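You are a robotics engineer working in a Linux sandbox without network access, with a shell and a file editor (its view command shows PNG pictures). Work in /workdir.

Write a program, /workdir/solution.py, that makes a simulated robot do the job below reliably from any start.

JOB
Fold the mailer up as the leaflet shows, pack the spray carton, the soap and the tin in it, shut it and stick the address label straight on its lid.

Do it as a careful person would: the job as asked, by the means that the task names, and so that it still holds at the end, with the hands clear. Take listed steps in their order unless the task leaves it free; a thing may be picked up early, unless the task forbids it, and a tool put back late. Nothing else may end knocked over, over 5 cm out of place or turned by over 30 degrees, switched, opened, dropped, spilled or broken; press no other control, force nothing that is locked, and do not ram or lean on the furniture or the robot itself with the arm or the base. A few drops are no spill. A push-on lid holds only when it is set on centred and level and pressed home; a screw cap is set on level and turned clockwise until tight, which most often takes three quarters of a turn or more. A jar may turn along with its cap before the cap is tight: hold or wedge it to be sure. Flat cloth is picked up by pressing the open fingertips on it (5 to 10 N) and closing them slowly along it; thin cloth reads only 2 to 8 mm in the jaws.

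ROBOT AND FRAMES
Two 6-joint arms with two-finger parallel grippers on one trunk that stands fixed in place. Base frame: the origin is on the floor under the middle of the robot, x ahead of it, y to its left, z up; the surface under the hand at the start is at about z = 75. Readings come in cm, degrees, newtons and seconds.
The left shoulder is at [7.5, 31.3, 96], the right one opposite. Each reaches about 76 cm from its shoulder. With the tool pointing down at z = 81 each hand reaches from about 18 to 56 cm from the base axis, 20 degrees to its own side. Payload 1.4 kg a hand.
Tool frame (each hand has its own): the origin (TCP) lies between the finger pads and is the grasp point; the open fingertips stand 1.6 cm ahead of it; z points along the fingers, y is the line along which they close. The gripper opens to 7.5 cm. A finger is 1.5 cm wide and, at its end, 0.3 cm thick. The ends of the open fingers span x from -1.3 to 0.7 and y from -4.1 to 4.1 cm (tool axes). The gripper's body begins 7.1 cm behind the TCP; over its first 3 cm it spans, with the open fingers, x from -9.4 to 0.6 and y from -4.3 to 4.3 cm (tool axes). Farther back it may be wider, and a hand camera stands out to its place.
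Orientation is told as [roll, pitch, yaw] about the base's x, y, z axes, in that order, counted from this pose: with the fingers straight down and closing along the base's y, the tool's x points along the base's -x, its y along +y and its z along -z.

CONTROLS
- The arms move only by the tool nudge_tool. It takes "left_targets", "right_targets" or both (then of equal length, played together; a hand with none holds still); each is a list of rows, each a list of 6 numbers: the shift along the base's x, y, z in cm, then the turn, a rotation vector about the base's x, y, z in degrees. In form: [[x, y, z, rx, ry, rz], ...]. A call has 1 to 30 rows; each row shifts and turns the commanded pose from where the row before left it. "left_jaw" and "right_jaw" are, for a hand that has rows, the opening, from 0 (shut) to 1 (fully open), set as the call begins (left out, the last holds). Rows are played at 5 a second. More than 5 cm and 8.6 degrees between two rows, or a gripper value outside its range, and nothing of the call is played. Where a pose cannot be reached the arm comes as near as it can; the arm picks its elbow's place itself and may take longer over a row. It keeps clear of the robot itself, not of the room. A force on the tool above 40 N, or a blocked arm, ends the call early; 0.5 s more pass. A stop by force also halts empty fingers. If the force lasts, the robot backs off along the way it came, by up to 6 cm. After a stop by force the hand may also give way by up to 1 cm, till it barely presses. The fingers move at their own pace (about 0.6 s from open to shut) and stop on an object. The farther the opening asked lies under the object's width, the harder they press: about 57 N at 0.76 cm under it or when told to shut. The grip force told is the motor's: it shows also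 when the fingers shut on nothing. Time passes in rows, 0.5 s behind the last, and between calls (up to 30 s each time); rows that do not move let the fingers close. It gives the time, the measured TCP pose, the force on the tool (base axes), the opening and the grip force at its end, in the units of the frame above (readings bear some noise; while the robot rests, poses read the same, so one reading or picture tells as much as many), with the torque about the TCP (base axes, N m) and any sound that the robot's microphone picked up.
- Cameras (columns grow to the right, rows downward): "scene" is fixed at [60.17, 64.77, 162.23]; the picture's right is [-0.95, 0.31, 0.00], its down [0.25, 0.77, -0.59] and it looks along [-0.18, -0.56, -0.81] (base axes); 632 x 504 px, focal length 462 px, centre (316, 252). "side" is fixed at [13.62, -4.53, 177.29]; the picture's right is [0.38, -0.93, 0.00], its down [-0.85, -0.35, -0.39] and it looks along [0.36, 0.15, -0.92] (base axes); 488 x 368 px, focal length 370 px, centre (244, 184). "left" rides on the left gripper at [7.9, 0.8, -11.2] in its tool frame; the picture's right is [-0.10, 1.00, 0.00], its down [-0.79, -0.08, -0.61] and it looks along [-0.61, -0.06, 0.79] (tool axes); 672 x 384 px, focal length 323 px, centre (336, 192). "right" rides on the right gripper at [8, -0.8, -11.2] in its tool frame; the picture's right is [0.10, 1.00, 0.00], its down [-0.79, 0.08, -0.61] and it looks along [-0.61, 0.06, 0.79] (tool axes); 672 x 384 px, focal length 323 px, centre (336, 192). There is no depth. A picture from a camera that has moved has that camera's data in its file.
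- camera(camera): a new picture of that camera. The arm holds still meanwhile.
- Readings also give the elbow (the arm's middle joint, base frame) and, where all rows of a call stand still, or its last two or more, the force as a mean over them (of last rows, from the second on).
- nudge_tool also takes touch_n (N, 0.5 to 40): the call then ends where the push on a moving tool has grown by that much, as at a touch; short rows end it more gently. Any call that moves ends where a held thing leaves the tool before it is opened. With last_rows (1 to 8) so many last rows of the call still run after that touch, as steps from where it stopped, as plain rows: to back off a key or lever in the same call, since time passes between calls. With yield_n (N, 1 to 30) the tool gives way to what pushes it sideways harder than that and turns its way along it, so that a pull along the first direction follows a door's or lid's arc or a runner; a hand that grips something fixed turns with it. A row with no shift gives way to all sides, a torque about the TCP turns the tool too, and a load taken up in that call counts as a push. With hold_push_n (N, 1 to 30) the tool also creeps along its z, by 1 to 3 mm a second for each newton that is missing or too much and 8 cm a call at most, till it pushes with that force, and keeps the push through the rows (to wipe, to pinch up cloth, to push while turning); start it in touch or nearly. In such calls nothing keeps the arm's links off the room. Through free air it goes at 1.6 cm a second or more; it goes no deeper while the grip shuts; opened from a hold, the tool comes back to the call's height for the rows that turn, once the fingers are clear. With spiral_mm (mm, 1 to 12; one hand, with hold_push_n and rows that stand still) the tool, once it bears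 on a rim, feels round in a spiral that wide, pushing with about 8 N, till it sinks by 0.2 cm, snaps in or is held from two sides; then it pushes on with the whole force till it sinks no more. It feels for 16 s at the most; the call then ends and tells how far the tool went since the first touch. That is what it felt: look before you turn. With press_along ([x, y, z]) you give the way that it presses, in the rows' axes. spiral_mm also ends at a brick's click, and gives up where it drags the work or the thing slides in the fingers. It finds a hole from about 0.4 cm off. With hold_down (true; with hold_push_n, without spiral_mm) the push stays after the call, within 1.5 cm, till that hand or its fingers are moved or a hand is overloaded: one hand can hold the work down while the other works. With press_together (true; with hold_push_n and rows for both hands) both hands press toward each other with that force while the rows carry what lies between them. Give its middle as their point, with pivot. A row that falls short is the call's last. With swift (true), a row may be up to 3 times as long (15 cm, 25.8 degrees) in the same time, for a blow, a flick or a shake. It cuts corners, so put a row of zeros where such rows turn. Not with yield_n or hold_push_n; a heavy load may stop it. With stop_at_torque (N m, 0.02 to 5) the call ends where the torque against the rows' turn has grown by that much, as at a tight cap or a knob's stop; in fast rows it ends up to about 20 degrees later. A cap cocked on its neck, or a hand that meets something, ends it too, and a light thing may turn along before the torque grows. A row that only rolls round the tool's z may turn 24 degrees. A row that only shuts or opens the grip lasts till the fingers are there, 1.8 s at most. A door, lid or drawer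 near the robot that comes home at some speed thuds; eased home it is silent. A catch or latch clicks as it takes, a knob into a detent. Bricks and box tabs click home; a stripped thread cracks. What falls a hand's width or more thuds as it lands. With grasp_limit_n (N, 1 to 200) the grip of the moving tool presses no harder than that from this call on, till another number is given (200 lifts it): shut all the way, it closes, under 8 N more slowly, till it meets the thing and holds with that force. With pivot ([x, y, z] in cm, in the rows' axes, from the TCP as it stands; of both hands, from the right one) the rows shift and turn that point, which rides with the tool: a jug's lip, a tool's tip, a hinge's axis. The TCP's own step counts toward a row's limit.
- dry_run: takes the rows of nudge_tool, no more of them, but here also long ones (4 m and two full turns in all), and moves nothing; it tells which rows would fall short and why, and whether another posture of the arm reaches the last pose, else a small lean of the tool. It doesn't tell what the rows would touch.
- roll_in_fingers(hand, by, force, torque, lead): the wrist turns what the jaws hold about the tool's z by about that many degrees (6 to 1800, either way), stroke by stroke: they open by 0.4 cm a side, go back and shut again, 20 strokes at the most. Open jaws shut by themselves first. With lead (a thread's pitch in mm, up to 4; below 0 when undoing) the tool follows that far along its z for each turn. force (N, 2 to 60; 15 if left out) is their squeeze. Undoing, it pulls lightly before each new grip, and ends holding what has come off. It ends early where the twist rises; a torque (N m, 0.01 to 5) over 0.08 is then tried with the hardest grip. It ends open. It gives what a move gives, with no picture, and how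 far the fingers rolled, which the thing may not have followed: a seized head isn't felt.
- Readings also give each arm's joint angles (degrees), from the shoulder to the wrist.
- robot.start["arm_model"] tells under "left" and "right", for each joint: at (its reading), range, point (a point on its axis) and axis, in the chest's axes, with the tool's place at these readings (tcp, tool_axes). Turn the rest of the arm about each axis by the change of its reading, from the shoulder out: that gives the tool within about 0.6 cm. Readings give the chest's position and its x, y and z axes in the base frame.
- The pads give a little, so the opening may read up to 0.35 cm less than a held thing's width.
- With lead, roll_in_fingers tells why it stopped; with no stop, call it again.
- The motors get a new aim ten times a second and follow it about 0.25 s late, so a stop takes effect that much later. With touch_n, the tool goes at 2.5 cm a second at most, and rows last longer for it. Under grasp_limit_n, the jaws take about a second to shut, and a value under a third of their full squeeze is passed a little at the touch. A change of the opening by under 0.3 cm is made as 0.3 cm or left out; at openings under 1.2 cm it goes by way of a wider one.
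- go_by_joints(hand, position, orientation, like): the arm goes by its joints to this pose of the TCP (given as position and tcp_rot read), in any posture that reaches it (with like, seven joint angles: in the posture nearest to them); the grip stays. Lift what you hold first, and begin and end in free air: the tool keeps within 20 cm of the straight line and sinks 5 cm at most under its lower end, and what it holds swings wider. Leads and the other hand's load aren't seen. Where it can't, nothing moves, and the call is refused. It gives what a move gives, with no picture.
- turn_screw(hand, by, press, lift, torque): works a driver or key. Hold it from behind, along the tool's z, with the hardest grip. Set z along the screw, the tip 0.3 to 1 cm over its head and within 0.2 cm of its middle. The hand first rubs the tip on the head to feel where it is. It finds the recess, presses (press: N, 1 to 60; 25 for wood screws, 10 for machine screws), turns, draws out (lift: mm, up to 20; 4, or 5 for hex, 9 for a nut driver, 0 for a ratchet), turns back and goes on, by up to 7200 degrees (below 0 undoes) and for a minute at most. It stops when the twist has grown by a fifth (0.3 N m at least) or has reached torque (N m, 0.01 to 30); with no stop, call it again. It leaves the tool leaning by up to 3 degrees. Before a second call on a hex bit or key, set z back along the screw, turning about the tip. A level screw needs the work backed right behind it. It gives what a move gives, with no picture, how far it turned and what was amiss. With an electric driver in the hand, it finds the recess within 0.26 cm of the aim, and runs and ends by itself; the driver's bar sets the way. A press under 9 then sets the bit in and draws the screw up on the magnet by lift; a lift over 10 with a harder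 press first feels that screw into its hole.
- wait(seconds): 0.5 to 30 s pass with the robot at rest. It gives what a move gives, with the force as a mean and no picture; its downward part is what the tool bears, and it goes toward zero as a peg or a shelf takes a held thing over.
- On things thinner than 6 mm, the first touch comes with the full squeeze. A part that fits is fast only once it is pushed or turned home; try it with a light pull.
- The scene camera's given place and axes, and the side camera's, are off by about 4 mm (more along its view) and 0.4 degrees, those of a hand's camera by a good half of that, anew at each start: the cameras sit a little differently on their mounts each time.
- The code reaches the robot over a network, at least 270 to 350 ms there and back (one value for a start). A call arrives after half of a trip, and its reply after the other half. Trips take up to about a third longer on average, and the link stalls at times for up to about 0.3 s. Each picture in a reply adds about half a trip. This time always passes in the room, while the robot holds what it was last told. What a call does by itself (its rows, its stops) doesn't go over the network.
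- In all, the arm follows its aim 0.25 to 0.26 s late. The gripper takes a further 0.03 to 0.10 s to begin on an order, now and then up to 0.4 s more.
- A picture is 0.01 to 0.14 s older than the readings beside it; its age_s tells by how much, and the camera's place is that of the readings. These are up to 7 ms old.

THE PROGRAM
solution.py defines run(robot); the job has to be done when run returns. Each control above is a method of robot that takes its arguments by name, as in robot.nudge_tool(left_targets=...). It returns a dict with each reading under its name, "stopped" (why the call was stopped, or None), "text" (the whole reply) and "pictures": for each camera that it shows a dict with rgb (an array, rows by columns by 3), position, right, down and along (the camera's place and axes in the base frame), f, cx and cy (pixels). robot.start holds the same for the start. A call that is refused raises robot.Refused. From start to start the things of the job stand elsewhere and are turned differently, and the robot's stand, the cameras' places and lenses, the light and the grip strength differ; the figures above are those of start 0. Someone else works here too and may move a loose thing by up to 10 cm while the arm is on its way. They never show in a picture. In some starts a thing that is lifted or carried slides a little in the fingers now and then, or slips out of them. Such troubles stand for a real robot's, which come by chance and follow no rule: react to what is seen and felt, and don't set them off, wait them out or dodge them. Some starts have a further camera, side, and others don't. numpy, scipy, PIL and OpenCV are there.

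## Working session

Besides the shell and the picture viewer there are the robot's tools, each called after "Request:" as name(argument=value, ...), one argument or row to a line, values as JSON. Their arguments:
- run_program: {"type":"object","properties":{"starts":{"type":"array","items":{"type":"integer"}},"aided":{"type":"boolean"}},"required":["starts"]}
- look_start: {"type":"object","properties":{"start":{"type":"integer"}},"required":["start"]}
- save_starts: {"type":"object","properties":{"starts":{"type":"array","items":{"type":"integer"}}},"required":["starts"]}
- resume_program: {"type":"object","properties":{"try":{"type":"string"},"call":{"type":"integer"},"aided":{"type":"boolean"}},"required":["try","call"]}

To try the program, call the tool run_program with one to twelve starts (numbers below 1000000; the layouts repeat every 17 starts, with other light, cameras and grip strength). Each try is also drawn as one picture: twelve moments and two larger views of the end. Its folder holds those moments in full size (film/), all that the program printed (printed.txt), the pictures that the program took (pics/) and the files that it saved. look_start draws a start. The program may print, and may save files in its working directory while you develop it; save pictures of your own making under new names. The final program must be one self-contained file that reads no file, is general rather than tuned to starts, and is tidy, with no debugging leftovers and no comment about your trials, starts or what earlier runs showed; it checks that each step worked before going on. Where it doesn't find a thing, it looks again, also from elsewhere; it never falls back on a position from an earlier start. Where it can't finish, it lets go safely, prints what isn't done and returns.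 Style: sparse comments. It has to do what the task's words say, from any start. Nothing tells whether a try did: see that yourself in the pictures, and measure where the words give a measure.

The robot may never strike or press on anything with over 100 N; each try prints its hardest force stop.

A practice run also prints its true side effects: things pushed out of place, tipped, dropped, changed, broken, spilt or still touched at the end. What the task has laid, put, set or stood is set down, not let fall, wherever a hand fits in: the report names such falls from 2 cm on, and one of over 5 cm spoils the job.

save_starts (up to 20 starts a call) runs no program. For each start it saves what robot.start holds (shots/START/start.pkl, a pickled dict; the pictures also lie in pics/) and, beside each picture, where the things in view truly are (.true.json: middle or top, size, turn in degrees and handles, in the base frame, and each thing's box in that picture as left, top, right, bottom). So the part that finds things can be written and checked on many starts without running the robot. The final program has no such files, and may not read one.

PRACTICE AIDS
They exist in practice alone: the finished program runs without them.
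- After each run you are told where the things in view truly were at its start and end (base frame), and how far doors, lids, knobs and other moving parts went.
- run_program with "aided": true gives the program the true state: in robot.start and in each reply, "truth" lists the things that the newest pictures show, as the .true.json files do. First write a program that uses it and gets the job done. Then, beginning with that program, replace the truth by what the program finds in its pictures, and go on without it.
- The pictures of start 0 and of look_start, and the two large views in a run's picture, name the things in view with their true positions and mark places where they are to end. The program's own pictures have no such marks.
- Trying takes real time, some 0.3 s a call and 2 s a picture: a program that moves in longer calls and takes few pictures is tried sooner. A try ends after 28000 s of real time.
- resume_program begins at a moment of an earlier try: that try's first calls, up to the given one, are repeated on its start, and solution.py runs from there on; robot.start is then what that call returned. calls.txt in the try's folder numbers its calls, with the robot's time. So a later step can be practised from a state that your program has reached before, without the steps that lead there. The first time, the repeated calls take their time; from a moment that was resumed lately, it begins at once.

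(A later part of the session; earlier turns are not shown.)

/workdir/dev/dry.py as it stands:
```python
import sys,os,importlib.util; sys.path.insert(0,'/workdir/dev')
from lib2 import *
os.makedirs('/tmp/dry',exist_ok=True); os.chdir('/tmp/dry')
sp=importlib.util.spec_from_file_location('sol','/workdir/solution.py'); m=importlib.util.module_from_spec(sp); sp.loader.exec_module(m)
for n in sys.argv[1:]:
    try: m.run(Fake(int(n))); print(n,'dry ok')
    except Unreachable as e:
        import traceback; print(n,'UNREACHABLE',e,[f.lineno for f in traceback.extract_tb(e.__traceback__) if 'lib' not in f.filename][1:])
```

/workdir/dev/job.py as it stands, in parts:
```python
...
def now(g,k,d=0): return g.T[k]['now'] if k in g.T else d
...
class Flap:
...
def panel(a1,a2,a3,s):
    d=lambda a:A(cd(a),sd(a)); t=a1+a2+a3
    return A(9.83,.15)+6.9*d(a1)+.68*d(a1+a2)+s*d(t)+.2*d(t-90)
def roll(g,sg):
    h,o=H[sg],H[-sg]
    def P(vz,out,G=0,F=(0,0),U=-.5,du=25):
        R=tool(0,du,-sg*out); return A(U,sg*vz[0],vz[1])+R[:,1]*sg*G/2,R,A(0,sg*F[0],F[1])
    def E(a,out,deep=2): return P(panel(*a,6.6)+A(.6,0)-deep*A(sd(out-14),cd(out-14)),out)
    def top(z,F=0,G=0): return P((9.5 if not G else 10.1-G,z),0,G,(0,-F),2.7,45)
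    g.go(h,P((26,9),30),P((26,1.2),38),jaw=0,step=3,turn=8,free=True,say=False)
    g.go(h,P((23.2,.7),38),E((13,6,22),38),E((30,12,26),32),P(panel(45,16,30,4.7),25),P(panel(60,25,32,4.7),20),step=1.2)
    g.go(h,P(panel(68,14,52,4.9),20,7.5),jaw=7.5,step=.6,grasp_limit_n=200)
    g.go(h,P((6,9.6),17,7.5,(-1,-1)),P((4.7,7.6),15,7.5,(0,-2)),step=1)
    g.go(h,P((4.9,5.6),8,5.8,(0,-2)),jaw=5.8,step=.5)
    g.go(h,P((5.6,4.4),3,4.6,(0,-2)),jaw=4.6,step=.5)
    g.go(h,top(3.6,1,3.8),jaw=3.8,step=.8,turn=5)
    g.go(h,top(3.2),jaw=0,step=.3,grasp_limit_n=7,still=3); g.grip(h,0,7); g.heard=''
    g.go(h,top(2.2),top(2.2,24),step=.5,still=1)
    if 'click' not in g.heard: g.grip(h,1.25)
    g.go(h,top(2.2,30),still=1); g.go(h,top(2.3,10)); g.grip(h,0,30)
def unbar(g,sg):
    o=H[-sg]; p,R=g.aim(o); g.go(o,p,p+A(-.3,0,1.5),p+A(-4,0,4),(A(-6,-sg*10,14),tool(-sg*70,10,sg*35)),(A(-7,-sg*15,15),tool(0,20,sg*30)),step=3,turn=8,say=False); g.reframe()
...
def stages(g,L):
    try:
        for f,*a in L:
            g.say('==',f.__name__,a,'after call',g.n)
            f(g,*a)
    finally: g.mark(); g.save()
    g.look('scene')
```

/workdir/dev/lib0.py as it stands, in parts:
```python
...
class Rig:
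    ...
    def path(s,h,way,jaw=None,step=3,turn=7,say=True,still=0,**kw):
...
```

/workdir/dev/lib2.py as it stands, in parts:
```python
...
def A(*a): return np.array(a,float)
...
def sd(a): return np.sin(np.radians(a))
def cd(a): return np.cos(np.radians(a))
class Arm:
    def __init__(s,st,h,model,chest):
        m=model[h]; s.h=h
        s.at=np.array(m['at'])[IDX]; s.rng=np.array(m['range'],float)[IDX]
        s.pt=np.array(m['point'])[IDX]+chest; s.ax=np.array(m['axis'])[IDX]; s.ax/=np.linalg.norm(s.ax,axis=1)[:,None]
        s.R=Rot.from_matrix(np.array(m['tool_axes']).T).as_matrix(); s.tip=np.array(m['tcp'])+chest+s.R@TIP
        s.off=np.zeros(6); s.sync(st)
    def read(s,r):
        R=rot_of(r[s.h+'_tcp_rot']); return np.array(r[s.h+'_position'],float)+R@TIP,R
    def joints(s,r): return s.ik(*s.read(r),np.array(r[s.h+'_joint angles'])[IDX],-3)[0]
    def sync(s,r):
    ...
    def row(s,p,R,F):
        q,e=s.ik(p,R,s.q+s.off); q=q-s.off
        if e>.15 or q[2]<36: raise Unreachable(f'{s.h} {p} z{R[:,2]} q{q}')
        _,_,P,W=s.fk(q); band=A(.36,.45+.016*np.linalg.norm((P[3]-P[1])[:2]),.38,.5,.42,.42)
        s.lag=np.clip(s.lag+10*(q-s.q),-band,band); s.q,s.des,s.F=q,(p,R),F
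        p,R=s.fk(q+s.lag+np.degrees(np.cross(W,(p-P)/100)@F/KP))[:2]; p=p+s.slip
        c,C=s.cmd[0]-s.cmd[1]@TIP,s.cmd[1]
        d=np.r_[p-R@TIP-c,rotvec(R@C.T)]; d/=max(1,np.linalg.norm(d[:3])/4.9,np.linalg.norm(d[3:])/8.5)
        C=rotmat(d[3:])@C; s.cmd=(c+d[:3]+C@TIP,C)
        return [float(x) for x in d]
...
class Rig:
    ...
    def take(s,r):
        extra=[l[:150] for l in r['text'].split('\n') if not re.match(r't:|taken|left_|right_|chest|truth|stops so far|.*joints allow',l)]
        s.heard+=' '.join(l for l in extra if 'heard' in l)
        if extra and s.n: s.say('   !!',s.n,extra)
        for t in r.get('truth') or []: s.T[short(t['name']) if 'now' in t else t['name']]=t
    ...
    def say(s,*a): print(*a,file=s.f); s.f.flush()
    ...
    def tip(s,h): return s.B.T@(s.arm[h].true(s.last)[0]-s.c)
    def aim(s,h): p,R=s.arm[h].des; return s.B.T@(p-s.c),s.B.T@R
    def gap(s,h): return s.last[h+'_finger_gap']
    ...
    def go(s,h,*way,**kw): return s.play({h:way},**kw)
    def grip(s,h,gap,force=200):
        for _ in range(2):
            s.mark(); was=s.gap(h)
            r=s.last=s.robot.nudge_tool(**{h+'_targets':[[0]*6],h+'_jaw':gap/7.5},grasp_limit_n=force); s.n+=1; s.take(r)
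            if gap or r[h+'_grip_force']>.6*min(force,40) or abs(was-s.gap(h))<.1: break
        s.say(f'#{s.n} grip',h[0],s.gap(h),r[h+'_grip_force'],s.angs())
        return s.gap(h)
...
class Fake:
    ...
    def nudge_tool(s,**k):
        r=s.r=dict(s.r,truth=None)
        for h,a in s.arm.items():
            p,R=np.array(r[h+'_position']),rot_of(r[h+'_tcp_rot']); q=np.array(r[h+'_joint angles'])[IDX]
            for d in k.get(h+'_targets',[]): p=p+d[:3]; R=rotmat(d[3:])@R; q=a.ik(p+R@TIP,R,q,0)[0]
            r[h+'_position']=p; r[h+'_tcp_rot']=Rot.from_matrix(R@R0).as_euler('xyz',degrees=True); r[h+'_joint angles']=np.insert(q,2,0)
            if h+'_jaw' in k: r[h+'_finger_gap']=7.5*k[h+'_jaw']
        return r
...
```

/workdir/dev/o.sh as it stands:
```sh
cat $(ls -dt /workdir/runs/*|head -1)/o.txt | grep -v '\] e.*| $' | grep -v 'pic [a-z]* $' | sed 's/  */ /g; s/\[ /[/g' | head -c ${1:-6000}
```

Request:
run_program(
  starts=[3],
  aided=true,
)

```text
start 3: the program ran to its end; ended at 14 s after 31 calls; force stops 0; side effects: none; picture: runs/064_start3/film.png
truly, at the start (base frame, cm): mailer middle [40.2, 9.3, 75.1], turned -89.0 degrees; spray carton middle [42.0, 47.9, 75.9], turned -149.0 degrees; mailer inside top [40.6, 9.3, 75.3], turned -89.0 degrees; soap middle [31.4, -19.2, 75.8], turned 57.0 degrees; tin middle [29.3, 31.5, 75.8], turned 24.0 degrees; address label middle [54.8, -23.6, 82.5], turned -67.0 degrees; mailer left front ear middle [30.9, 21.1, 75.1], turned to -0.0 degrees (shut 90.0, open 0.0); mailer right front ear middle [31.5, -2.9, 75.1], turned to -0.0 degrees (shut 90.0, open 0.0); mailer left outer wall middle [39.9, 22.6, 75.1], turned to -0.0 degrees (shut 90.0, open 0.0); mailer left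 wall top middle [39.8, 26.3, 75.1], turned to 0.0 degrees (shut 90.0, open 0.0); mailer left inner wall middle [39.7, 30.1, 75.1], turned to 0.0 degrees (shut 90.0, open 0.0); mailer front wall middle [31.1, 9.1, 75.1], turned to 0.0 degrees (shut 90.0, open 0.0); mailer right wall top middle [40.6, -7.8, 75.1], turned to 0.0 degrees (shut 90.0, open 0.0); mailer right outer wall middle [40.5, -4.0, 75.1], turned to -0.0 degrees (shut 90.0, open 0.0); mailer right inner wall middle [40.6, -11.5, 75.1], turned to 0.0 degrees (shut 90.0, open 0.0); mailer left back ear middle [48.9, 21.5, 75.1], turned to 0.0 degrees (shut 90.0, open 0.0)
truly, at the end (base frame, cm): mailer middle [40.2, 9.3, 75.1], turned -89.0 degrees; spray carton middle [42.0, 47.9, 75.9], turned -149.0 degrees; mailer inside top [40.6, 9.3, 75.3], turned -89.0 degrees; soap middle [31.4, -19.2, 75.8], turned 57.0 degrees; tin middle [29.3, 31.5, 75.8], turned 24.0 degrees; address label middle [54.8, -23.6, 82.5], turned -67.0 degrees; mailer left front ear middle [30.9, 21.1, 75.1], turned to -0.0 degrees (shut 90.0, open 0.0); mailer left outer wall middle [39.9, 22.6, 75.1], turned to -0.0 degrees (shut 90.0, open 0.0); mailer left wall top middle [39.8, 26.3, 75.1], turned to 0.0 degrees (shut 90.0, open 0.0); mailer left inner wall middle [39.7, 30.1, 75.1], turned to 0.0 degrees (shut 90.0, open 0.0); mailer front wall middle [31.1, 9.1, 75.1], turned to 0.0 degrees (shut 90.0, open 0.0); mailer left back ear middle [48.9, 21.5, 75.1], turned to 0.0 degrees (shut 90.0, open 0.0); mailer back wall middle [49.3, 9.5, 75.1], turned to -0.0 degrees (shut 90.0, open 0.0); mailer right front ear middle [31.5, -2.9, 75.1], turned to -0.0 degrees (shut 90.0, open 0.0); mailer left lid wing middle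 [57.9, 20.9, 75.1], turned to 0.0 degrees (shut 90.0, open 0.0); mailer right outer wall middle [40.5, -4.0, 75.1], turned to -0.0 degrees (shut 90.0, open 0.0)
truly, parts that move: mailer left front ear turns from 90 (shut) to 0 (open) degrees: -0 at the start, -0 to -0 on the way, -0 at the end; mailer right front ear turns from 90 (shut) to 0 (open) degrees: -0 at the start, -0 to -0 on the way, -0 at the end; mailer left outer wall turns from 90 (shut) to 0 (open) degrees: -0 at the start, -0 to -0 on the way, -0 at the end; mailer left wall top turns from 90 (shut) to 0 (open) degrees: 0 at the start, 0 to 0 on the way, 0 at the end; mailer left inner wall turns from 90 (shut) to 0 (open) degrees: 0 at the start, 0 to 0 on the way, 0 at the end; mailer front wall turns from 90 (shut) to 0 (open) degrees: 0 at the start, 0 to 0 on the way, 0 at the end; mailer right wall top turns from 90 (shut) to 0 (open) degrees: 0 at the start, 0 to 0 on the way, 0 at the end; mailer right outer wall turns from 90 (shut) to 0 (open) degrees: -0 at the start, -0 to -0 on the way, -0 at the end
```

```bash
cd /workdir; sh dev/o.sh; python3 -c "
import pickle;m=pickle.load(open('shots/0/start.pkl','rb'))['arm_model']['left'];print(m['range'])"
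```

```text
#1 r [27. -35. 95.] e [-0.6 -0.2 -0.3] F [-2 1 -1] g 7.51 | @=(40.2, 9.3, 75.1, 1, 0)
45 77 0 x 33 [60. 30. 124. -0. 128. 51.] [13.5 17. 119. ] [21.6 2.9 99.7] [25.1 -3.1 94.8] left hand would fall short: row 14, 15, 16, 17, 18, 19, 20, 21, 22, 23, 24, 25, 26, 27, 28 (row 14: the arm would meet the robot's
45 77 8 x 33 [52. 20. 143. -14. 124. 42.] [12.7 21.4 120.9] [20.9 11.1 99.4] [25.4 5.4 95.1] 
45 77 15 x 33 [41. 12. 156. -26. 118. 32.] [11.8 25. 121.8] [19.9 17.9 99. ] [25.7 12.9 95.4] left hand would fall short: row 14, 15, 16, 17, 18, 19, 20, 21, 22, 23, 24, 25, 26, 27, 28 (row 14: the arm would meet the robot's
45 77 22 x 33 [25. 7. 166. -36. 107. 18.] [10.8 27.8 122.2] [18.8 24.1 98.6] [25.9 20.8 95.7] 
45 77 30 x 33 [0. 5. 171. -41. 90. 0.] [10.3 30. 122.3] [18.1 30. 98.3] [26.1 30. 95.9] 
45 74 0 x 31 [63. 34. 126. -5. 129. 54.] [13.6 15.1 117.9] [19.9 2.7 96.8] [22.9 -3.2 91.7] left hand would fall short: row 16, 17, 18, 19, 20, 21, 22, 23, 24, 25, 26, 27, 28 (row 16: the arm would meet the robot's body; s
45 74 8 x 31 [55. 26. 146. -21. 125. 45.] [13.7 19. 119.8] [19.2 11. 96.5] [23.3 5.2 92. ] 
45 74 15 x 31 [44. 21. 160. -36. 120. 35.] [14.1 22. 120.7] [18.2 18. 96.1] [23.6 12.7 92.4] left hand would fall short: row 16, 17, 18, 19, 20, 21, 22, 23, 24, 25, 26, 27, 28 (row 16: the arm would meet the robot's body; s
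45 74 22 x 31 [28. 20. 171. -52. 109. 20.] [15.8 24.9 120.8] [16.9 24.3 95.6] [23.9 20.6 92.7] 
45 74 30 x 31 [0. 22. 173. -63. 90. 0.] [17.7 30. 120.5] [17.4 30. 95.3] [25.5 30. 93.3] 
38 74 0 x 32 [59. 34. 122. 2. 122. 52.] [14.8 15.7 117.9] [22.9 2.4 98. ] [26.2 -3.1 92.6] left hand would fall short: row 15, 16, 17, 18, 19, 20, 21, 22, 23, 24, 25, 26, 27, 28 (row 15: the arm would meet the robot's bod
38 74 8 x 32 [50. 25. 140. -12. 118. 43.] [14.5 19.8 119.9] [22.2 10.5 97.8] [26.6 5.3 92.9] 
38 74 15 x 32 [39. 19. 153. -23. 113. 33.] [14.2 23.3 120.9] [21.4 17.4 97.5] [26.9 12.9 93.2] left hand would fall short: row 15, 16, 17, 18, 19, 20, 21, 22, 23, 24, 25, 26, 27, 28 (row 15: the arm would meet the robot's bod
38 74 22 x 32 [24. 15. 163. -34. 104. 19.] [14.2 26.4 121.5] [20.4 23.7 97.2] [27.3 20.7 93.4] 
38 74 30 x 32 [0. 14. 167. -39. 90. 0.] [14.4 30. 121.6] [19.8 30. 97. ] [27.4 30. 93.6] 
30 74 0 x 31 [57. 34. 118. 11. 115. 53.] [15.3 16. 117.8] [24.5 1.9 99.1] [27.9 -3.1 93.2] left hand would fall short: row 16, 17, 18, 19, 20, 21, 22, 23, 24, 25, 26, 27, 28 (row 16: the arm would meet the robot's body; s
30 74 8 x 31 [48. 25. 136. -1. 112. 44.] [14.7 20.3 120. ] [24. 10. 98.9] [28.2 5.3 93.5] 
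30 74 15 x 31 [37. 18. 148. -11. 108. 33.] [14. 23.9 121.1] [23.3 16.9 98.8] [28.6 12.8 93.7] left hand would fall short: row 16, 17, 18, 19, 20, 21, 22, 23, 24, 25, 26, 27, 28 (row 16: the arm would meet the robot's body; s
30 74 22 x 31 [22. 13. 158. -19. 101. 19.] [13.3 27. 121.7] [22.5 23.3 98.6] [29. 20.7 93.9] 
30 74 30 x 31 [0. 11. 162. -22. 90. 0.] [12.9 30. 121.9] [22.1 30. 98.4] [29.2 30. 94. ] 
45 82 0 x 33 [60. 22. 121. 11. 128. 51.] [11.8 19.9 120.6] [21.6 2.9 104.7] [25.1 -3.1 99.8] left hand would fall short: row 14, 15, 16, 17, 18, 19, 20, 21, 22, 23, 24, 25, 26, 27, 28 (row 14: the arm would meet the robot's
45 82 8 x 33 [52. 9. 139. -0. 124. 42.] [9.8 25.2 122.1] [20.9 11.1 104.4] [25.4 5.4 100.1] 
45 82 15 x 33 [41. -2. 152. -8. 118. 32.] [6.9 29.2 122.4] [19.9 17.9 104. ] [25.7 12.9 100.4] left hand would fall short: row 14, 15, 16, 17, 18, 19, 20, 21, 22, 23, 24, 25, 26, 27, 28 (row 14: the arm would meet the robot's
45 82 22 x 33 [25. -12. 162. -13. 107. 18.] [3. 31.4 121.9] [18.8 24.1 103.6] [25.9 20.8 100.7] 
45 82 30 x 33 [0. -17. 166. -14. 90. 0.] [0.3 30. 121.3] [18.1 30. 103.3] [26.1 30. 100.9] 
20 77 0 x 28 [56. 30. 113. 25. 107. 55.] [14.4 17.4 118.9] [25.2 1.2 102.9] [28.1 -3.2 96.4] left hand would fall short: row 19, 20, 21, 22, 23, 24, 25, 26, 27, 28 (row 19: the arm would meet the robot's body; short by 1.3 
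20 77 8 x 29 [46. 20. 130. 17. 104. 45.] [13.5 22.1 120.8] [25.7 9.3 102.8] [29.6 5.2 96.6] 
20 77 15 x 29 [36. 11. 142. 10. 101. 34.] [11.9 25.8 121.9] [25.3 16.2 102.8] [30.1 12.8 96.8] left hand would fall short: row 18, 19, 20, 21, 22, 23, 24, 25, 26, 27, 28 (row 18: the arm would meet the robot's body; short by 
20 77 22 x 29 [21. 5. 150. 6. 97. 20.] [10. 28.5 122.3] [24.8 22.8 102.7] [30.5 20.7 96.9] 
20 77 30 x 29 [0. 2. 154. 5. 90. 0.] [8.8 30. 122.4] [24.5 30. 102.6] [30.7 30. 97. ] 
[[-148.0, 173.0], [-88.0, 118.0], [0.0, 0.0], [2.0, 175.0], [-88.0, 88.0], [2.0, 178.0], [-118.0, 118.0]]
```

```bash
cd /workdir; python3 - <<'E'
s=open('dev/lib2.py').read()
s=s.replace("np.cross(W,(p-P)/100)@F/KP","np.cross(W,(p+R@s.touch-P)/100)@F/KP").replace("class Arm:\n","class Arm:\n    touch=O\n")
open('dev/lib2.py','w').write(s)
s=open('dev/job.py').read()
a=s.index("    g.go(h,top(2.2),top(2.2,24)"); b=s.index("def unbar")
s=s[:a]+'''    g.arm[h].touch=A(.5,0,-8.7); g.go(h,top(2.2),top(2,24),step=.5,still=1)
    for i in range(5):
        home='click' in g.heard; g.grip(h,1.4); g.grip(h,0,12)
        if home: break
    g.go(h,top(2.2,10)); g.arm[h].touch=O
'''+s[b:]
s=s.replace("(0,-F),2.7,45)","(0,-F),3,45)")
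open('dev/job.py','w').write(s)
E
cat > solution.py <<'E'
import sys; sys.path.insert(0,'/workdir/dev')
from job import *
def run(robot):
    g=Rig(robot,62,112)
    stages(g,[(roll,-1),(unbar,-1),(roll,1),(off_wall,-1),(off_wall,1),(park,1,-1)])
E
python3 dev/dry.py 3 | tail -1
```

```text
3 dry ok
```

Request:
resume_program(
  try="062_start3",
  call=112,
  aided=true,
)

```text
start 3: the program ran to its end; ended at 368 s after 51 calls; force stops 0; side effects: none; picture: runs/065_start3/film.png
truly, at the start (base frame, cm): mailer middle [40.2, 9.3, 75.1], turned -89.0 degrees; spray carton middle [42.0, 47.9, 75.9], turned -149.0 degrees; mailer inside top [40.6, 9.3, 75.3], turned -89.0 degrees; soap middle [31.4, -19.2, 75.8], turned 57.0 degrees; tin middle [29.3, 31.5, 75.8], turned 24.0 degrees; address label middle [54.8, -23.6, 82.5], turned -67.0 degrees; mailer left front ear middle [30.9, 21.1, 75.1], turned to -0.0 degrees (shut 90.0, open 0.0); mailer right front ear middle [31.5, -2.9, 75.1], turned to -0.0 degrees (shut 90.0, open 0.0); mailer left outer wall middle [39.9, 22.6, 75.1], turned to -0.0 degrees (shut 90.0, open 0.0); mailer left wall top middle [39.8, 26.3, 75.1], turned to 0.0 degrees (shut 90.0, open 0.0); mailer left inner wall middle [39.7, 30.1, 75.1], turned to 0.0 degrees (shut 90.0, open 0.0); mailer front wall middle [31.1, 9.1, 75.1], turned to 0.0 degrees (shut 90.0, open 0.0); mailer right wall top middle [40.6, -7.8, 75.1], turned to 0.0 degrees (shut 90.0, open 0.0); mailer right outer wall middle [40.5, -4.0, 75.1], turned to -0.0 degrees (shut 90.0, open 0.0); mailer right inner wall middle [40.6, -11.5, 75.1], turned to 0.0 degrees (shut 90.0, open 0.0); mailer left back ear middle [48.9, 21.5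, 75.1], turned to 0.0 degrees (shut 90.0, open 0.0)
truly, at the end (base frame, cm): mailer middle [37.5, 4.9, 75.1], turned -75.0 degrees; spray carton middle [42.0, 47.9, 75.9], turned -149.0 degrees; mailer inside top [37.9, 5.0, 75.3], turned -75.0 degrees; soap middle [31.4, -19.2, 75.8], turned 57.0 degrees; tin middle [29.3, 31.5, 75.8], turned 24.0 degrees; address label middle [54.8, -23.6, 82.5], turned -67.0 degrees; mailer left wall top middle [33.9, 18.6, 80.9], turned to 38.9 degrees (shut 90.0, open 0.0); mailer left lid wing middle [41.7, 17.6, 87.4], turned to 0.1 degrees (shut 90.0, open 0.0); mailer left inner wall middle [34.7, 15.4, 82.1], turned to 74.3 degrees (shut 90.0, open 0.0); mailer left outer wall middle [34.5, 16.5, 77.8], turned to 51.0 degrees (shut 90.0, open 0.0); mailer left front ear middle [31.6, 13.2, 78.8], turned to 87.6 degrees (shut 90.0, open 0.0); mailer left back ear middle [38.6, 15.1, 78.8], turned to 87.3 degrees (shut 90.0, open 0.0); mailer right front ear middle [36.5, -5.2, 78.8], turned to 89.5 degrees (shut 90.0, open 0.0); mailer right wall top middle [40.0, -4.3, 82.2], turned to 71.3 degrees (shut 90.0, open 0.0); mailer right outer wall middle [40.1, -4.6, 78.6], turned to 89.8 degrees (shut 90.0, open 0.0); mailer right inner wall middle [39.9, -4.0, 78.9], turned to 107.8 degrees (shut 90.0, open 0.0)
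truly, parts that move: mailer left front ear turns from 90 (shut) to 0 (open) degrees: -0 at the start, -0 to 103.5 on the way, 87.6 at the end; mailer right front ear turns from 90 (shut) to 0 (open) degrees: -0 at the start, -0 to 102.9 on the way, 89.5 at the end; mailer left outer wall turns from 90 (shut) to 0 (open) degrees: -0 at the start, -0 to 91.9 on the way, 51 at the end; mailer left wall top turns from 90 (shut) to 0 (open) degrees: 0 at the start, 0 to 70.5 on the way, 38.9 at the end; mailer left inner wall turns from 90 (shut) to 0 (open) degrees: 0 at the start, 0 to 131.5 on the way, 74.3 at the end; mailer front wall turns from 90 (shut) to 0 (open) degrees: 0 at the start, 0 to 92.5 on the way, 82.5 at the end; mailer right wall top turns from 90 (shut) to 0 (open) degrees: 0 at the start, 0 to 95.7 on the way, 71.3 at the end; mailer right outer wall turns from 90 (shut) to 0 (open) degrees: -0 at the start, -0 to 90.7 on the way, 89.8 at the end
```

```bash
cd /workdir; sh dev/o.sh
```

```text
== roll [-1] after call 112
#114 r [-0.5 -11.4 11.1] e [0. -0.6 -0.1] F [-4 -4 1] g 0.0 | @=(38.1, 5.9, 75.1, 6, 0) bwa=85 fwa=89 lbea=85 lfea=102 liwa=20 lwto=1 rbea=89 rfea=103 riwa=24 rlwi=1 rowa=63 rwto=16
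#115 r [-0.5 -12.8 9.6] e [0.3 -0.1 0.2] F [1 1 2] g 7.48 | riwa=20 rowa=82 rwto=12
#116 r [-0.5 -8.3 6.6] e [0.1 -0.3 -0.1] F [-3 -3 4] g 7.48 | rbea=95 riwa=28 rowa=91 rwto=72
#117 r [-0.5 -7.8 5.2] e [0.1 0.3 0.1] F [-3 -2 3] g 5.8 | rfea=102 riwa=30 rwto=90
#118 r [-0.5 -7.9 4.3] e [0. 0.6 0. ] F [-3 -2 2] g 4.58 | rbea=89 rfea=91 riwa=40 rowa=89 rwto=96
#119 r [3. -8.2 3.6] e [-0.4 0.8 -0.1] F [-1 0 2] g 3.8 | @=(38.2, 5.9, 75.1, 6, 0) lbea=86 rbea=90 rfea=89 riwa=53
#120 r [3. -9.5 3.2] e [-0. 1.4 0.3] F [1 5 1] g 2.38 | lbea=87 rfea=90 riwa=68 rwto=95
#121 grip r 2.38 6.3 
#122 r [3. -9.5 2. ] e [-0.4 1.3 -0.2] F [-6 3 26] g 2.52 | rbea=89 rfea=89 riwa=71 rwto=93
#123 grip r 1.91 46.1 @=(38.2, 6.0, 75.1, 6, 0) rbea=90 rfea=90 riwa=89 rowa=90 rwto=80
#124 grip r 1.94 12.7 rowa=89
#125 grip r 1.59 16.4 riwa=99 rowa=90 rwto=73
#126 grip r 1.59 11.3 
#127 grip r 1.54 20.5 riwa=100
#128 grip r 1.57 11.4 
#129 grip r 1.54 15.3 
#130 grip r 1.51 15.3 rwto=72
#131 grip r 1.51 14.8 riwa=101
#132 grip r 1.51 14.0 
#133 r [3. -9.5 2.2] e [0.2 0.9 0.4] F [-3 -1 7] g 1.33 | riwa=104 rwto=71
== unbar [-1] after call 133
== roll [1] after call 134
#136 l [-0.5 11.4 11.1] e [0.1 0.2 -0. ] F [-3 3 1] g 0.0 | bwa=82 fwa=82 lfea=103 liwa=45 lowa=59 lwto=13 riwa=108 rwto=69
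#137 l [-0.5 12.8 9.6] e [0.5 -0.1 0.4] F [-1 0 4] g 7.48 | liwa=38 lowa=76 lwto=9 riwa=109 rwto=70
#138 l [-0.5 8.3 6.6] e [0.2 0.3 -0.2] F [0 1 2] g 7.48 | @=(38.2, 5.9, 75.1, 6, 0) lbea=103 lfea=104 liwa=68 lowa=92 lwto=19
#139 l [-0.5 7.8 5.2] e [0.1 -0.1 -0.2] F [-3 4 1] g 5.77 | lbea=97 liwa=94 lowa=91 lwto=16 rwto=69
#140 l [-0.5 7.9 4.3] e [0. 0.1 -0.2] F [-2 3 2] g 4.58 | @=(38.3, 5.9, 75.1, 6, 0) lfea=101 liwa=112
#141 l [3. 8.2 3.6] e [-0.7 0.1 -0.7] F [0 0 3] g 3.65 | @=(38.5, 5.8, 75.2, 5, 0) lbea=90 lfea=90 liwa=132 lowa=90 lwto=14
#142 l [3. 9.5 3.2] e [-0.5 -0.6 -0.3] F [1 -3 -2] g 2.49 | @=(38.6, 5.8, 75.2, 5, 0) liwa=130 lwto=26
#143 grip l 2.06 6.5 liwa=128 lwto=33 riwa=110
#144 l [3. 9.5 2. ] e [-0.2 0.2 -0.5] F [-3 0 24] g 1.1 | @=(38.7, 5.7, 75.1, 4, 0) liwa=120 lwto=57 rwto=70
#145 grip l 1.36 0.0 liwa=115 lwto=60
#146 grip l 0.96 20.2 liwa=113 lwto=67
#147 grip l 1.36 0.1 liwa=105 lwto=70
#148 grip l 1.28 12.0 liwa=106
#149 grip l 1.25 12.2 
#150 grip l 1.25 11.8 
#151 grip l 1.25 11.7 rwto=71
#152 grip l 1.25 10.9 riwa=109
#153 grip l 1.25 10.6 
#154 grip l 1.22 10.2 
#155 l [3. 9.5 2.2] e [-0. 0. -0.5] F [3 -1 0] g 0.96 | liwa=110
== off_wall [-1] after call 155
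#157 grip r 3.51 0.0 @=(38.8, 5.7, 75.4, 5, 1) riwa=108
#158 r [-4. -12.6 13.2] e [-0.2 -0.2 -0. ] F [2 2 -1] g 3.51 | @=(38.8, 5.7, 75.5, 6, 2)
== off_wall [1] after call 158
#160 grip l 3.51 0.8 @=(39.0, 6.8, 75.2, 7, 0) lbea=89 lfea=89 liwa=100 lowa=88 lwto=50
#161 l [-4. 12.5 13.2] e [0.2 0.1 -0. ] F [-1 -1 -3] g 3.51 | @=(37.5, 4.9, 75.1, 15, 0) lbea=87 lfea=88 liwa=74 lowa=51 lwto=39
== park [1, -1] after call 161
```

```bash
cd /workdir; sed -i "s/g.grip(h,1.4); g.grip(h,0,12)/g.grip(h,1.6); g.grip(h,0,40)/" dev/job.py; python3 dev/dry.py 3 | tail -1
```

```text
3 dry ok
```

Request:
resume_program(
  try="062_start3",
  call=112,
  aided=true,
)

```text
start 3: the program ran to its end; ended at 371 s after 51 calls; force stops 0; side effects: none; picture: runs/066_start3/film.png
truly, at the start (base frame, cm): mailer middle [40.2, 9.3, 75.1], turned -89.0 degrees; spray carton middle [42.0, 47.9, 75.9], turned -149.0 degrees; mailer inside top [40.6, 9.3, 75.3], turned -89.0 degrees; soap middle [31.4, -19.2, 75.8], turned 57.0 degrees; tin middle [29.3, 31.5, 75.8], turned 24.0 degrees; address label middle [54.8, -23.6, 82.5], turned -67.0 degrees; mailer left front ear middle [30.9, 21.1, 75.1], turned to -0.0 degrees (shut 90.0, open 0.0); mailer right front ear middle [31.5, -2.9, 75.1], turned to -0.0 degrees (shut 90.0, open 0.0); mailer left outer wall middle [39.9, 22.6, 75.1], turned to -0.0 degrees (shut 90.0, open 0.0); mailer left wall top middle [39.8, 26.3, 75.1], turned to 0.0 degrees (shut 90.0, open 0.0); mailer left inner wall middle [39.7, 30.1, 75.1], turned to 0.0 degrees (shut 90.0, open 0.0); mailer front wall middle [31.1, 9.1, 75.1], turned to 0.0 degrees (shut 90.0, open 0.0); mailer right wall top middle [40.6, -7.8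, 75.1], turned to 0.0 degrees (shut 90.0, open 0.0); mailer right outer wall middle [40.5, -4.0, 75.1], turned to -0.0 degrees (shut 90.0, open 0.0); mailer right inner wall middle [40.6, -11.5, 75.1], turned to 0.0 degrees (shut 90.0, open 0.0); mailer left back ear middle [48.9, 21.5, 75.1], turned to 0.0 degrees (shut 90.0, open 0.0)
truly, at the end (base frame, cm): mailer middle [37.1, 5.2, 75.1], turned -75.0 degrees; spray carton middle [42.0, 47.9, 75.9], turned -149.0 degrees; mailer inside top [37.5, 5.3, 75.3], turned -75.0 degrees; soap middle [31.4, -19.2, 75.8], turned 57.0 degrees; tin middle [29.3, 31.5, 75.8], turned 24.0 degrees; address label middle [54.8, -23.6, 82.5], turned -67.0 degrees; mailer left wall top middle [33.5, 18.9, 80.9], turned to 38.6 degrees (shut 90.0, open 0.0); mailer left lid wing middle [41.3, 18.0, 87.4], turned to 0.1 degrees (shut 90.0, open 0.0); mailer left inner wall middle [34.3, 15.7, 82.1], turned to 74.5 degrees (shut 90.0, open 0.0); mailer left outer wall middle [34.0, 16.8, 77.9], turned to 51.4 degrees (shut 90.0, open 0.0); mailer left front ear middle [31.2, 13.6, 78.8], turned to 87.7 degrees (shut 90.0, open 0.0); mailer left back ear middle [38.1, 15.4, 78.8], turned to 87.1 degrees (shut 90.0, open 0.0); mailer right front ear middle [36.0, -4.9, 78.8], turned to 89.7 degrees (shut 90.0, open 0.0); mailer right wall top middle [39.5, -4.0, 82.1], turned to 74.4 degrees (shut 90.0, open 0.0); mailer right outer wall middle [39.6, -4.3, 78.6], turned to 89.8 degrees (shut 90.0, open 0.0); mailer right inner wall middle [39.4, -3.6, 78.8], turned to 104.8 degrees (shut 90.0, open 0.0)
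truly, parts that move: mailer left front ear turns from 90 (shut) to 0 (open) degrees: -0 at the start, -0 to 102.7 on the way, 87.7 at the end; mailer right front ear turns from 90 (shut) to 0 (open) degrees: -0 at the start, -0 to 102.9 on the way, 89.7 at the end; mailer left outer wall turns from 90 (shut) to 0 (open) degrees: -0 at the start, -0 to 90.7 on the way, 51.4 at the end; mailer left wall top turns from 90 (shut) to 0 (open) degrees: 0 at the start, 0 to 71 on the way, 38.6 at the end; mailer left inner wall turns from 90 (shut) to 0 (open) degrees: 0 at the start, 0 to 130.9 on the way, 74.5 at the end; mailer front wall turns from 90 (shut) to 0 (open) degrees: 0 at the start, 0 to 89.1 on the way, 82.6 at the end; mailer right wall top turns from 90 (shut) to 0 (open) degrees: 0 at the start, 0 to 95.9 on the way, 74.4 at the end; mailer right outer wall turns from 90 (shut) to 0 (open) degrees: -0 at the start, -0 to 90.7 on the way, 89.8 at the end
```

```bash
cd /workdir; sh dev/o.sh
```

```text
== roll [-1] after call 112
#114 r [-0.5 -11.4 11.1] e [-0. -0.6 -0.1] F [-2 -3 2] g 0.0 | @=(38.1, 5.9, 75.1, 6, 0) bwa=85 fwa=89 lbea=85 lfea=102 liwa=20 lwto=1 rbea=89 rfea=103 riwa=24 rlwi=1 rowa=63 rwto=16
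#115 r [-0.5 -12.8 9.6] e [0.3 0. 0.3] F [0 0 3] g 7.48 | riwa=20 rowa=83 rwto=13
#116 r [-0.5 -8.3 6.6] e [0. -0.3 -0.1] F [-3 -2 3] g 7.48 | rbea=95 riwa=28 rowa=91 rwto=72
#117 r [-0.5 -7.8 5.2] e [0. 0.3 0. ] F [-3 -2 3] g 5.8 | rfea=101 riwa=31 rwto=90
#118 r [-0.5 -7.9 4.3] e [-0. 0.5 -0. ] F [-4 -4 2] g 4.58 | rbea=89 rfea=91 riwa=41 rowa=89 rwto=96
#119 r [3. -8.2 3.6] e [-0.4 0.8 -0.2] F [-2 -1 3] g 3.8 | @=(38.2, 5.9, 75.1, 6, 0) lbea=86 rbea=90 rfea=89 riwa=54
#120 r [3. -9.5 3.2] e [-0.1 1.4 0.3] F [1 5 1] g 2.38 | lbea=87 rfea=90 riwa=68 rwto=95
#121 grip r 2.38 6.6 
#122 r [3. -9.5 2. ] e [-0.5 1.3 -0.2] F [-6 2 26] g 2.52 | rbea=89 rfea=89 riwa=72 rwto=92
#123 grip r 1.94 32.3 @=(38.2, 6.0, 75.1, 6, 0) rbea=90 rfea=90 riwa=89 rowa=90 rwto=80
#124 grip r 1.91 31.1 riwa=90 rowa=89 rwto=79
#125 grip r 1.88 29.7 
#126 grip r 1.86 32.0 riwa=91 rwto=78
#127 grip r 1.83 27.1 riwa=92
#128 grip r 1.77 32.1 riwa=93 rwto=77
#129 grip r 1.77 17.1 
#130 grip r 1.74 32.0 riwa=94 rwto=76
#131 grip r 1.74 12.5 riwa=95
#132 grip r 1.68 30.3 riwa=96 rowa=90
#133 r [3. -9.5 2.2] e [0.1 0.8 0.4] F [-2 1 7] g 0.87 | riwa=110 rwto=70
== unbar [-1] after call 133
== roll [1] after call 134
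#136 l [-0.5 11.4 11.1] e [0.1 0.2 -0.2] F [-4 3 0] g 0.0 | @=(38.3, 5.8, 75.3, 7, 1) bwa=82 lfea=103 liwa=45 lowa=60 lwto=12 riwa=108 rwto=72
#137 l [-0.5 12.8 9.6] e [0.5 -0.2 0.3] F [0 0 2] g 7.48 | @=(38.3, 5.8, 75.2, 7, 1) liwa=39 lowa=76 lwto=9
#138 l [-0.5 8.3 6.6] e [0.2 0.3 -0.2] F [-2 3 3] g 7.48 | @=(38.3, 5.8, 75.2, 7, 0) lbea=93 liwa=69 lowa=91 lwto=20
#139 l [-0.5 7.8 5.2] e [0.1 -0.1 -0.2] F [-3 1 1] g 5.77 | liwa=93 lwto=18
#140 l [-0.5 7.9 4.3] e [0. 0. -0.3] F [-1 3 2] g 4.58 | @=(38.3, 5.7, 75.2, 7, 0) liwa=112 lowa=90 lwto=17
#141 l [3. 8.2 3.6] e [-0.5 -0.1 -0.7] F [-1 0 2] g 3.62 | @=(38.6, 5.6, 75.2, 5, 0) lbea=90 lfea=93 liwa=131 lwto=15
#142 l [3. 9.5 3.2] e [-0.3 -0.7 -0.2] F [1 -3 0] g 2.32 | lfea=92 lwto=27
#143 grip l 2.0 5.0 lfea=91 liwa=129 lwto=33
#144 l [3. 9.5 2. ] e [-0.2 0.2 -0.5] F [-1 -3 23] g 0.9 | @=(38.7, 5.5, 75.2, 4, 0) lfea=90 liwa=120 lwto=60
#145 grip l 1.59 0.0 lbea=89 liwa=103 lowa=89 lwto=70
#146 grip l 1.16 32.6 @=(38.7, 5.5, 75.1, 4, 0) lbea=90 liwa=107 lowa=90 rwto=73
#147 grip l 1.57 0.1 liwa=109 lwto=69
#148 grip l 1.01 33.5 
#149 grip l 1.62 0.0 lwto=70
#150 grip l 0.99 31.4 liwa=110 lwto=69
#151 grip l 1.59 0.1 @=(38.8, 5.5, 75.1, 5, 0) liwa=104 lwto=71 riwa=107
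#152 grip l 1.13 28.5 lfea=91 liwa=108 lwto=69
#153 grip l 1.57 0.0 liwa=109
#154 grip l 1.04 31.6 lfea=90 lwto=70
#155 l [3. 9.5 2.2] e [0. -0.1 -0.5] F [3 -2 1] g 0.9 | @=(38.7, 5.5, 75.1, 5, 0) liwa=110
== off_wall [-1] after call 155
#157 grip r 3.48 0.0 @=(38.8, 5.5, 75.4, 6, 1) riwa=106
#158 r [-4.2 -12.6 13.2] e [-0.2 -0.1 0.1] F [1 1 -2] g 3.48 | @=(38.9, 5.4, 75.5, 7, 2) fwa=88 liwa=109 lwto=71 rwto=74
== off_wall [1] after call 158
#160 grip l 3.48 0.8 @=(38.8, 6.5, 75.2, 6, 0) fwa=83 lbea=89 lfea=89 liwa=98 lowa=88 lwto=51
#161 l [-4. 12.5 13.2] e [0.3 0. 0. ] F [1 -1 -2] g 3.48 | @=(37.1, 5.2, 75.1, 15, 0) lfea=88 liwa=74 lowa=51 lwto=39 riwa=105
== park [1, -1] after call 161
 pic scene lbea=87
```

```bash
cd /workdir; python3 - <<'E'
import sys; sys.path.insert(0,'dev')
from lib2 import *
import glob
for run,h,ns in((62,'right',range(120,127)),(62,'left',range(135,141)),(65,'left',range(142,150)),(66,'left',range(142,150)),(66,'right',range(120,125))):
  H=pickle.load(open(glob.glob(f'runs/{run:03d}*')[0]+'/hist.pkl','rb'))
  for n in ns:
    if n not in H: continue
    s=H[n]; L=s['last']; a=s['arm'][h]; p,R=a.read(L); c=h[0]
    print(run,n,s['B'].T@(p-s['c']),s['B'].T@(p+R@A(.5,0,-8.7)-s['c']),L[h+'_tcp_rot'],L[h+'_finger_gap'],L[h+'_grip_force'],L[h+'_wrist_force'],[s['T'][c+k]['now'] for k in('owa','wto','iwa')])
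E
```

```text
62 120 [ 2.67 -8.32  3.44] [-3.82 -8.6   9.25] [3.1, -44.8, 4.3] 1.94 5.7 [0.0, 4.5, -0.5] [90.4, 37.3, 129.1]
62 121 [ 2.68 -8.47  3.4 ] [-3.79 -8.7   9.23] [2.8, -44.7, 4.3] 1.62 5.7 [0.4, 3.0, -0.4] [90.4, 43.4, 126.9]
62 122 [ 1.79 -8.98  1.43] [-4.47 -9.18  7.48] [1.3, -42.7, 6.0] 0.9 8.7 [-2.4, 3.9, 27.1] [90.3, 60.3, 119.3]
62 123 [ 1.78 -8.84  1.33] [-4.45 -9.11  7.42] [1.9, -42.4, 5.8] 1.28 0.1 [-2.6, 1.9, 28.1] [89.7, 70.1, 106.5]
62 124 [ 1.61 -8.78  1.15] [-4.57 -9.1   7.29] [2.4, -41.9, 5.5] 1.25 0.2 [-0.4, 3.2, 31.3] [89.6, 70.3, 106.4]
62 125 [ 2.52 -8.61  2.42] [-3.87 -8.93  8.34] [3.4, -43.8, 4.2] 1.25 0.1 [0.1, 4.3, 8.3] [89.7, 69.5, 107.1]
62 126 [ 2.53 -8.74  2.43] [-3.87 -9.01  8.34] [2.8, -43.9, 4.6] 0.87 37.7 [2.4, 3.2, 8.5] [90.0, 70.1, 110.0]
62 135 [2.1  9.01 3.05] [-4.28  9.21  8.98] [-1.6, -43.8, 6.4] 2.41 4.9 [-0.1, -2.8, -1.3] [90.4, 25.0, 131.5]
62 136 [2.1  9.17 3.05] [-4.28  9.34  8.98] [-1.2, -43.8, 6.1] 2.09 4.7 [0.5, -2.7, -2.4] [90.4, 32.0, 129.1]
62 137 [1.73 9.71 1.34] [-4.55  9.73  7.37] [0.6, -42.9, 4.9] 1.07 15.2 [3.2, -1.3, 16.2] [90.4, 55.0, 122.7]
62 138 [1.72 9.69 1.25] [-4.55  9.71  7.3 ] [0.6, -42.7, 5.0] 1.25 0.5 [1.9, 0.5, 16.4] [89.9, 64.4, 112.2]
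62 139 [1.71 9.69 1.24] [-4.56  9.7   7.29] [0.5, -42.7, 5.2] 1.25 0.5 [2.3, 0.1, 16.1] [89.9, 66.0, 110.7]
62 140 [1.71 9.87 1.18] [-4.54  9.84  7.25] [0.6, -42.6, 5.4] 1.22 0.1 [1.6, -2.8, 15.1] [89.8, 67.3, 109.6]
65 142 [2.52 8.91 2.92] [-3.87  9.05  8.84] [-1.2, -43.9, 6.4] 2.49 5.1 [1.5, -3.0, -2.3] [90.3, 25.5, 130.5]
65 143 [2.54 9.1  2.91] [-3.85  9.19  8.83] [-0.6, -43.9, 6.0] 2.06 6.5 [0.9, -2.3, -1.4] [90.4, 33.1, 128.2]
65 144 [2.82 9.67 1.54] [-3.67  9.6   7.36] [0.6, -44.8, 5.8] 1.1 3.9 [-2.5, -0.6, 23.7] [90.3, 57.0, 120.5]
65 145 [2.85 9.54 1.56] [-3.65  9.51  7.37] [0.5, -44.9, 5.6] 1.36 0.0 [-3.4, -0.4, 21.5] [89.9, 59.5, 114.8]
65 146 [2.83 9.73 1.51] [-3.68  9.68  7.3 ] [1.7, -45.0, 4.2] 0.96 20.2 [-2.0, -1.9, 21.1] [90.0, 67.3, 112.7]
65 147 [2.8  9.65 1.43] [-3.71  9.58  7.23] [0.9, -45.0, 5.4] 1.36 0.1 [-1.3, -0.9, 20.5] [89.6, 70.5, 104.9]
65 148 [2.85 9.6  1.47] [-3.65  9.54  7.27] [0.8, -45.0, 5.4] 1.28 12.0 [-1.8, -0.7, 21.7] [89.9, 69.9, 105.7]
65 149 [2.85 9.6  1.47] [-3.65  9.54  7.27] [0.8, -45.0, 5.4] 1.25 12.2 [-1.7, -0.4, 21.2] [89.9, 69.9, 105.8]
66 142 [2.7  8.82 2.96] [-3.73  9.    8.85] [-1.7, -44.2, 7.7] 2.32 4.5 [1.5, -3.3, -0.1] [90.4, 27.2, 130.8]
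66 143 [2.69 8.97 2.96] [-3.74  9.09  8.83] [-1.1, -44.3, 7.4] 2.0 5.0 [1.7, -2.7, 0.4] [90.4, 33.4, 128.8]
66 144 [2.77 9.66 1.53] [-3.7   9.67  7.37] [2.3, -44.6, 3.8] 0.9 36.8 [-1.0, -2.8, 23.0] [90.3, 59.6, 120.0]
66 145 [2.82 9.39 1.44] [-3.68  9.39  7.25] [0.4, -44.9, 6.4] 1.59 0.0 [-3.0, -1.4, 21.0] [89.4, 70.0, 102.6]
66 146 [2.87 9.48 1.48] [-3.64  9.5   7.28] [0.4, -45.0, 6.3] 1.16 32.6 [-0.1, 1.4, 21.4] [89.8, 69.6, 107.0]
66 147 [2.87 9.36 1.48] [-3.64  9.43  7.28] [0.0, -45.0, 6.4] 1.57 0.1 [-1.5, 0.2, 21.1] [90.3, 69.3, 108.7]
66 148 [2.93 9.52 1.49] [-3.58  9.59  7.28] [1.5, -45.0, 4.3] 1.01 33.5 [-1.8, 2.7, 22.7] [90.0, 69.3, 109.2]
66 149 [2.94 9.3  1.48] [-3.56  9.4   7.28] [-0.1, -45.0, 6.3] 1.62 0.0 [-1.3, 0.6, 20.5] [89.9, 69.6, 109.1]
66 120 [ 2.88 -8.13  3.45] [-3.6  -8.45  9.28] [3.5, -44.7, 4.1] 2.38 6.4 [0.5, 5.3, 0.6] [89.2, 94.8, 68.0]
66 121 [ 2.88 -8.13  3.45] [-3.6  -8.45  9.28] [3.5, -44.7, 4.1] 2.38 6.6 [0.4, 4.3, -0.1] [89.2, 94.7, 68.2]
66 122 [ 2.53 -8.24  1.76] [-3.94 -8.6   7.58] [3.6, -44.7, 4.4] 2.52 3.9 [-6.1, 1.6, 25.6] [89.1, 91.7, 72.3]
66 123 [ 2.5  -8.48  1.66] [-3.9  -8.88  7.56] [4.0, -44.0, 4.1] 1.94 32.3 [-5.4, -1.9, 27.8] [89.5, 79.6, 89.3]
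66 124 [ 2.55 -8.45  1.68] [-3.86 -8.83  7.58] [4.0, -44.0, 4.0] 1.91 31.1 [-4.5, -1.9, 27.4] [89.4, 79.3, 89.8]
```

```bash
cd /workdir; cat > solution.py <<'E'
import sys; sys.path.insert(0,'/workdir/dev')
from job import *
def test(g):
    sg=1; h='left'
    def show():
        a=[now(g,S[sg]+k) for k in('owa','wto','iwa')]; g.say('    ',a,panel(*a,7)-.2*A(cd(sum(a)-90),sd(sum(a)-90)),now(g,'fwa'),now(g,'bwa'),g.tip(h),g.last[h+'_wrist_force'],g.last[h+'_grip_force'])
    def jaw(gap,F):
        r=g.last=g.robot.nudge_tool(**{h+'_targets':[[0]*6]*2,h+'_jaw':gap/7.5},grasp_limit_n=F); g.n+=1; g.take(r); g.say('jaw',gap,F,g.gap(h)); show()
    p=g.aim(h)[0]
    g.go(h,(p,None,-30*Z),still=1); show()
    for F in(20,10,5,2): jaw(0,F)
    for gap in(.5,.7,.85,1): jaw(gap,200)
    jaw(0,40); jaw(.85,200); jaw(0,40); jaw(.9,200)
def run(robot):
    g=Rig(robot,66,144)
    stages(g,[(test,)])
E
```

```text
(no output)
```

Request:
resume_program(
  try="066_start3",
  call=144,
  aided=true,
)

```text
start 3: the program ran to its end; ended at 359 s after 14 calls; force stops 0; side effects: order box right side is still touched; order box right inner is still touched; order box left side is still touched; order box left inner is still touched; order box right roll is still touched; order box left roll is still touched; picture: runs/067_start3/film.png
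truly, at the start (base frame, cm): mailer middle [40.2, 9.3, 75.1], turned -89.0 degrees; spray carton middle [42.0, 47.9, 75.9], turned -149.0 degrees; mailer inside top [40.6, 9.3, 75.3], turned -89.0 degrees; soap middle [31.4, -19.2, 75.8], turned 57.0 degrees; tin middle [29.3, 31.5, 75.8], turned 24.0 degrees; address label middle [54.8, -23.6, 82.5], turned -67.0 degrees; mailer left front ear middle [30.9, 21.1, 75.1], turned to -0.0 degrees (shut 90.0, open 0.0); mailer right front ear middle [31.5, -2.9, 75.1], turned to -0.0 degrees (shut 90.0, open 0.0); mailer left outer wall middle [39.9, 22.6, 75.1], turned to -0.0 degrees (shut 90.0, open 0.0); mailer left wall top middle [39.8, 26.3, 75.1], turned to 0.0 degrees (shut 90.0, open 0.0); mailer left inner wall middle [39.7, 30.1, 75.1], turned to 0.0 degrees (shut 90.0, open 0.0); mailer front wall middle [31.1, 9.1, 75.1], turned to 0.0 degrees (shut 90.0, open 0.0); mailer right wall top middle [40.6, -7.8, 75.1], turned to 0.0 degrees (shut 90.0, open 0.0); mailer right outer wall middle [40.5, -4.0, 75.1], turned to -0.0 degrees (shut 90.0, open 0.0); mailer right inner wall middle [40.6, -11.5, 75.1], turned to 0.0 degrees (shut 90.0, open 0.0); mailer left back ear middle [48.9, 21.5, 75.1], turned to 0.0 degrees (shut 90.0, open 0.0)
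truly, at the end (base frame, cm): mailer middle [38.7, 5.5, 75.1], turned -85.0 degrees; spray carton middle [42.0, 47.9, 75.9], turned -149.0 degrees; mailer inside top [39.1, 5.5, 75.3], turned -85.0 degrees; soap middle [31.4, -19.2, 75.8], turned 57.0 degrees; tin middle [29.3, 31.5, 75.8], turned 24.0 degrees; address label middle [54.8, -23.6, 82.5], turned -67.0 degrees; mailer left outer wall middle [38.0, 15.3, 78.6], turned to 89.9 degrees (shut 90.0, open 0.0); mailer left inner wall middle [38.0, 14.7, 78.9], turned to 109.4 degrees (shut 90.0, open 0.0); mailer right back ear middle [43.1, -3.7, 78.8], turned to 89.5 degrees (shut 90.0, open 0.0); mailer right outer wall middle [39.5, -4.3, 78.6], turned to 89.9 degrees (shut 90.0, open 0.0); mailer right inner wall middle [39.5, -3.7, 78.9], turned to 107.4 degrees (shut 90.0, open 0.0); mailer left back ear middle [41.5, 15.3, 78.8], turned to 89.5 degrees (shut 90.0, open 0.0); mailer left wall top middle [38.0, 15.0, 82.2], turned to 70.7 degrees (shut 90.0, open 0.0); mailer left front ear middle [34.8, 14.7, 78.5], turned to 89.5 degrees (shut 90.0, open 0.0); mailer right wall top middle [39.5, -4.0, 82.2], turned to 72.7 degrees (shut 90.0, open 0.0); mailer right front ear middle [36.3, -4.2, 78.5], turned to 89.5 degrees (shut 90.0, open 0.0)
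truly, parts that move: mailer left front ear turns from 90 (shut) to 0 (open) degrees: -0 at the start, -0 to 102.7 on the way, 89.5 at the end; mailer right front ear turns from 90 (shut) to 0 (open) degrees: -0 at the start, -0 to 102.9 on the way, 89.5 at the end; mailer left outer wall turns from 90 (shut) to 0 (open) degrees: -0 at the start, -0 to 90.7 on the way, 89.9 at the end; mailer left wall top turns from 90 (shut) to 0 (open) degrees: 0 at the start, 0 to 70.7 on the way, 70.7 at the end; mailer left inner wall turns from 90 (shut) to 0 (open) degrees: 0 at the start, 0 to 130.9 on the way, 109.4 at the end; mailer front wall turns from 90 (shut) to 0 (open) degrees: 0 at the start, 0 to 89.1 on the way, 88.9 at the end; mailer right wall top turns from 90 (shut) to 0 (open) degrees: 0 at the start, 0 to 95.9 on the way, 72.7 at the end; mailer right outer wall turns from 90 (shut) to 0 (open) degrees: -0 at the start, -0 to 90.7 on the way, 89.9 at the end
```

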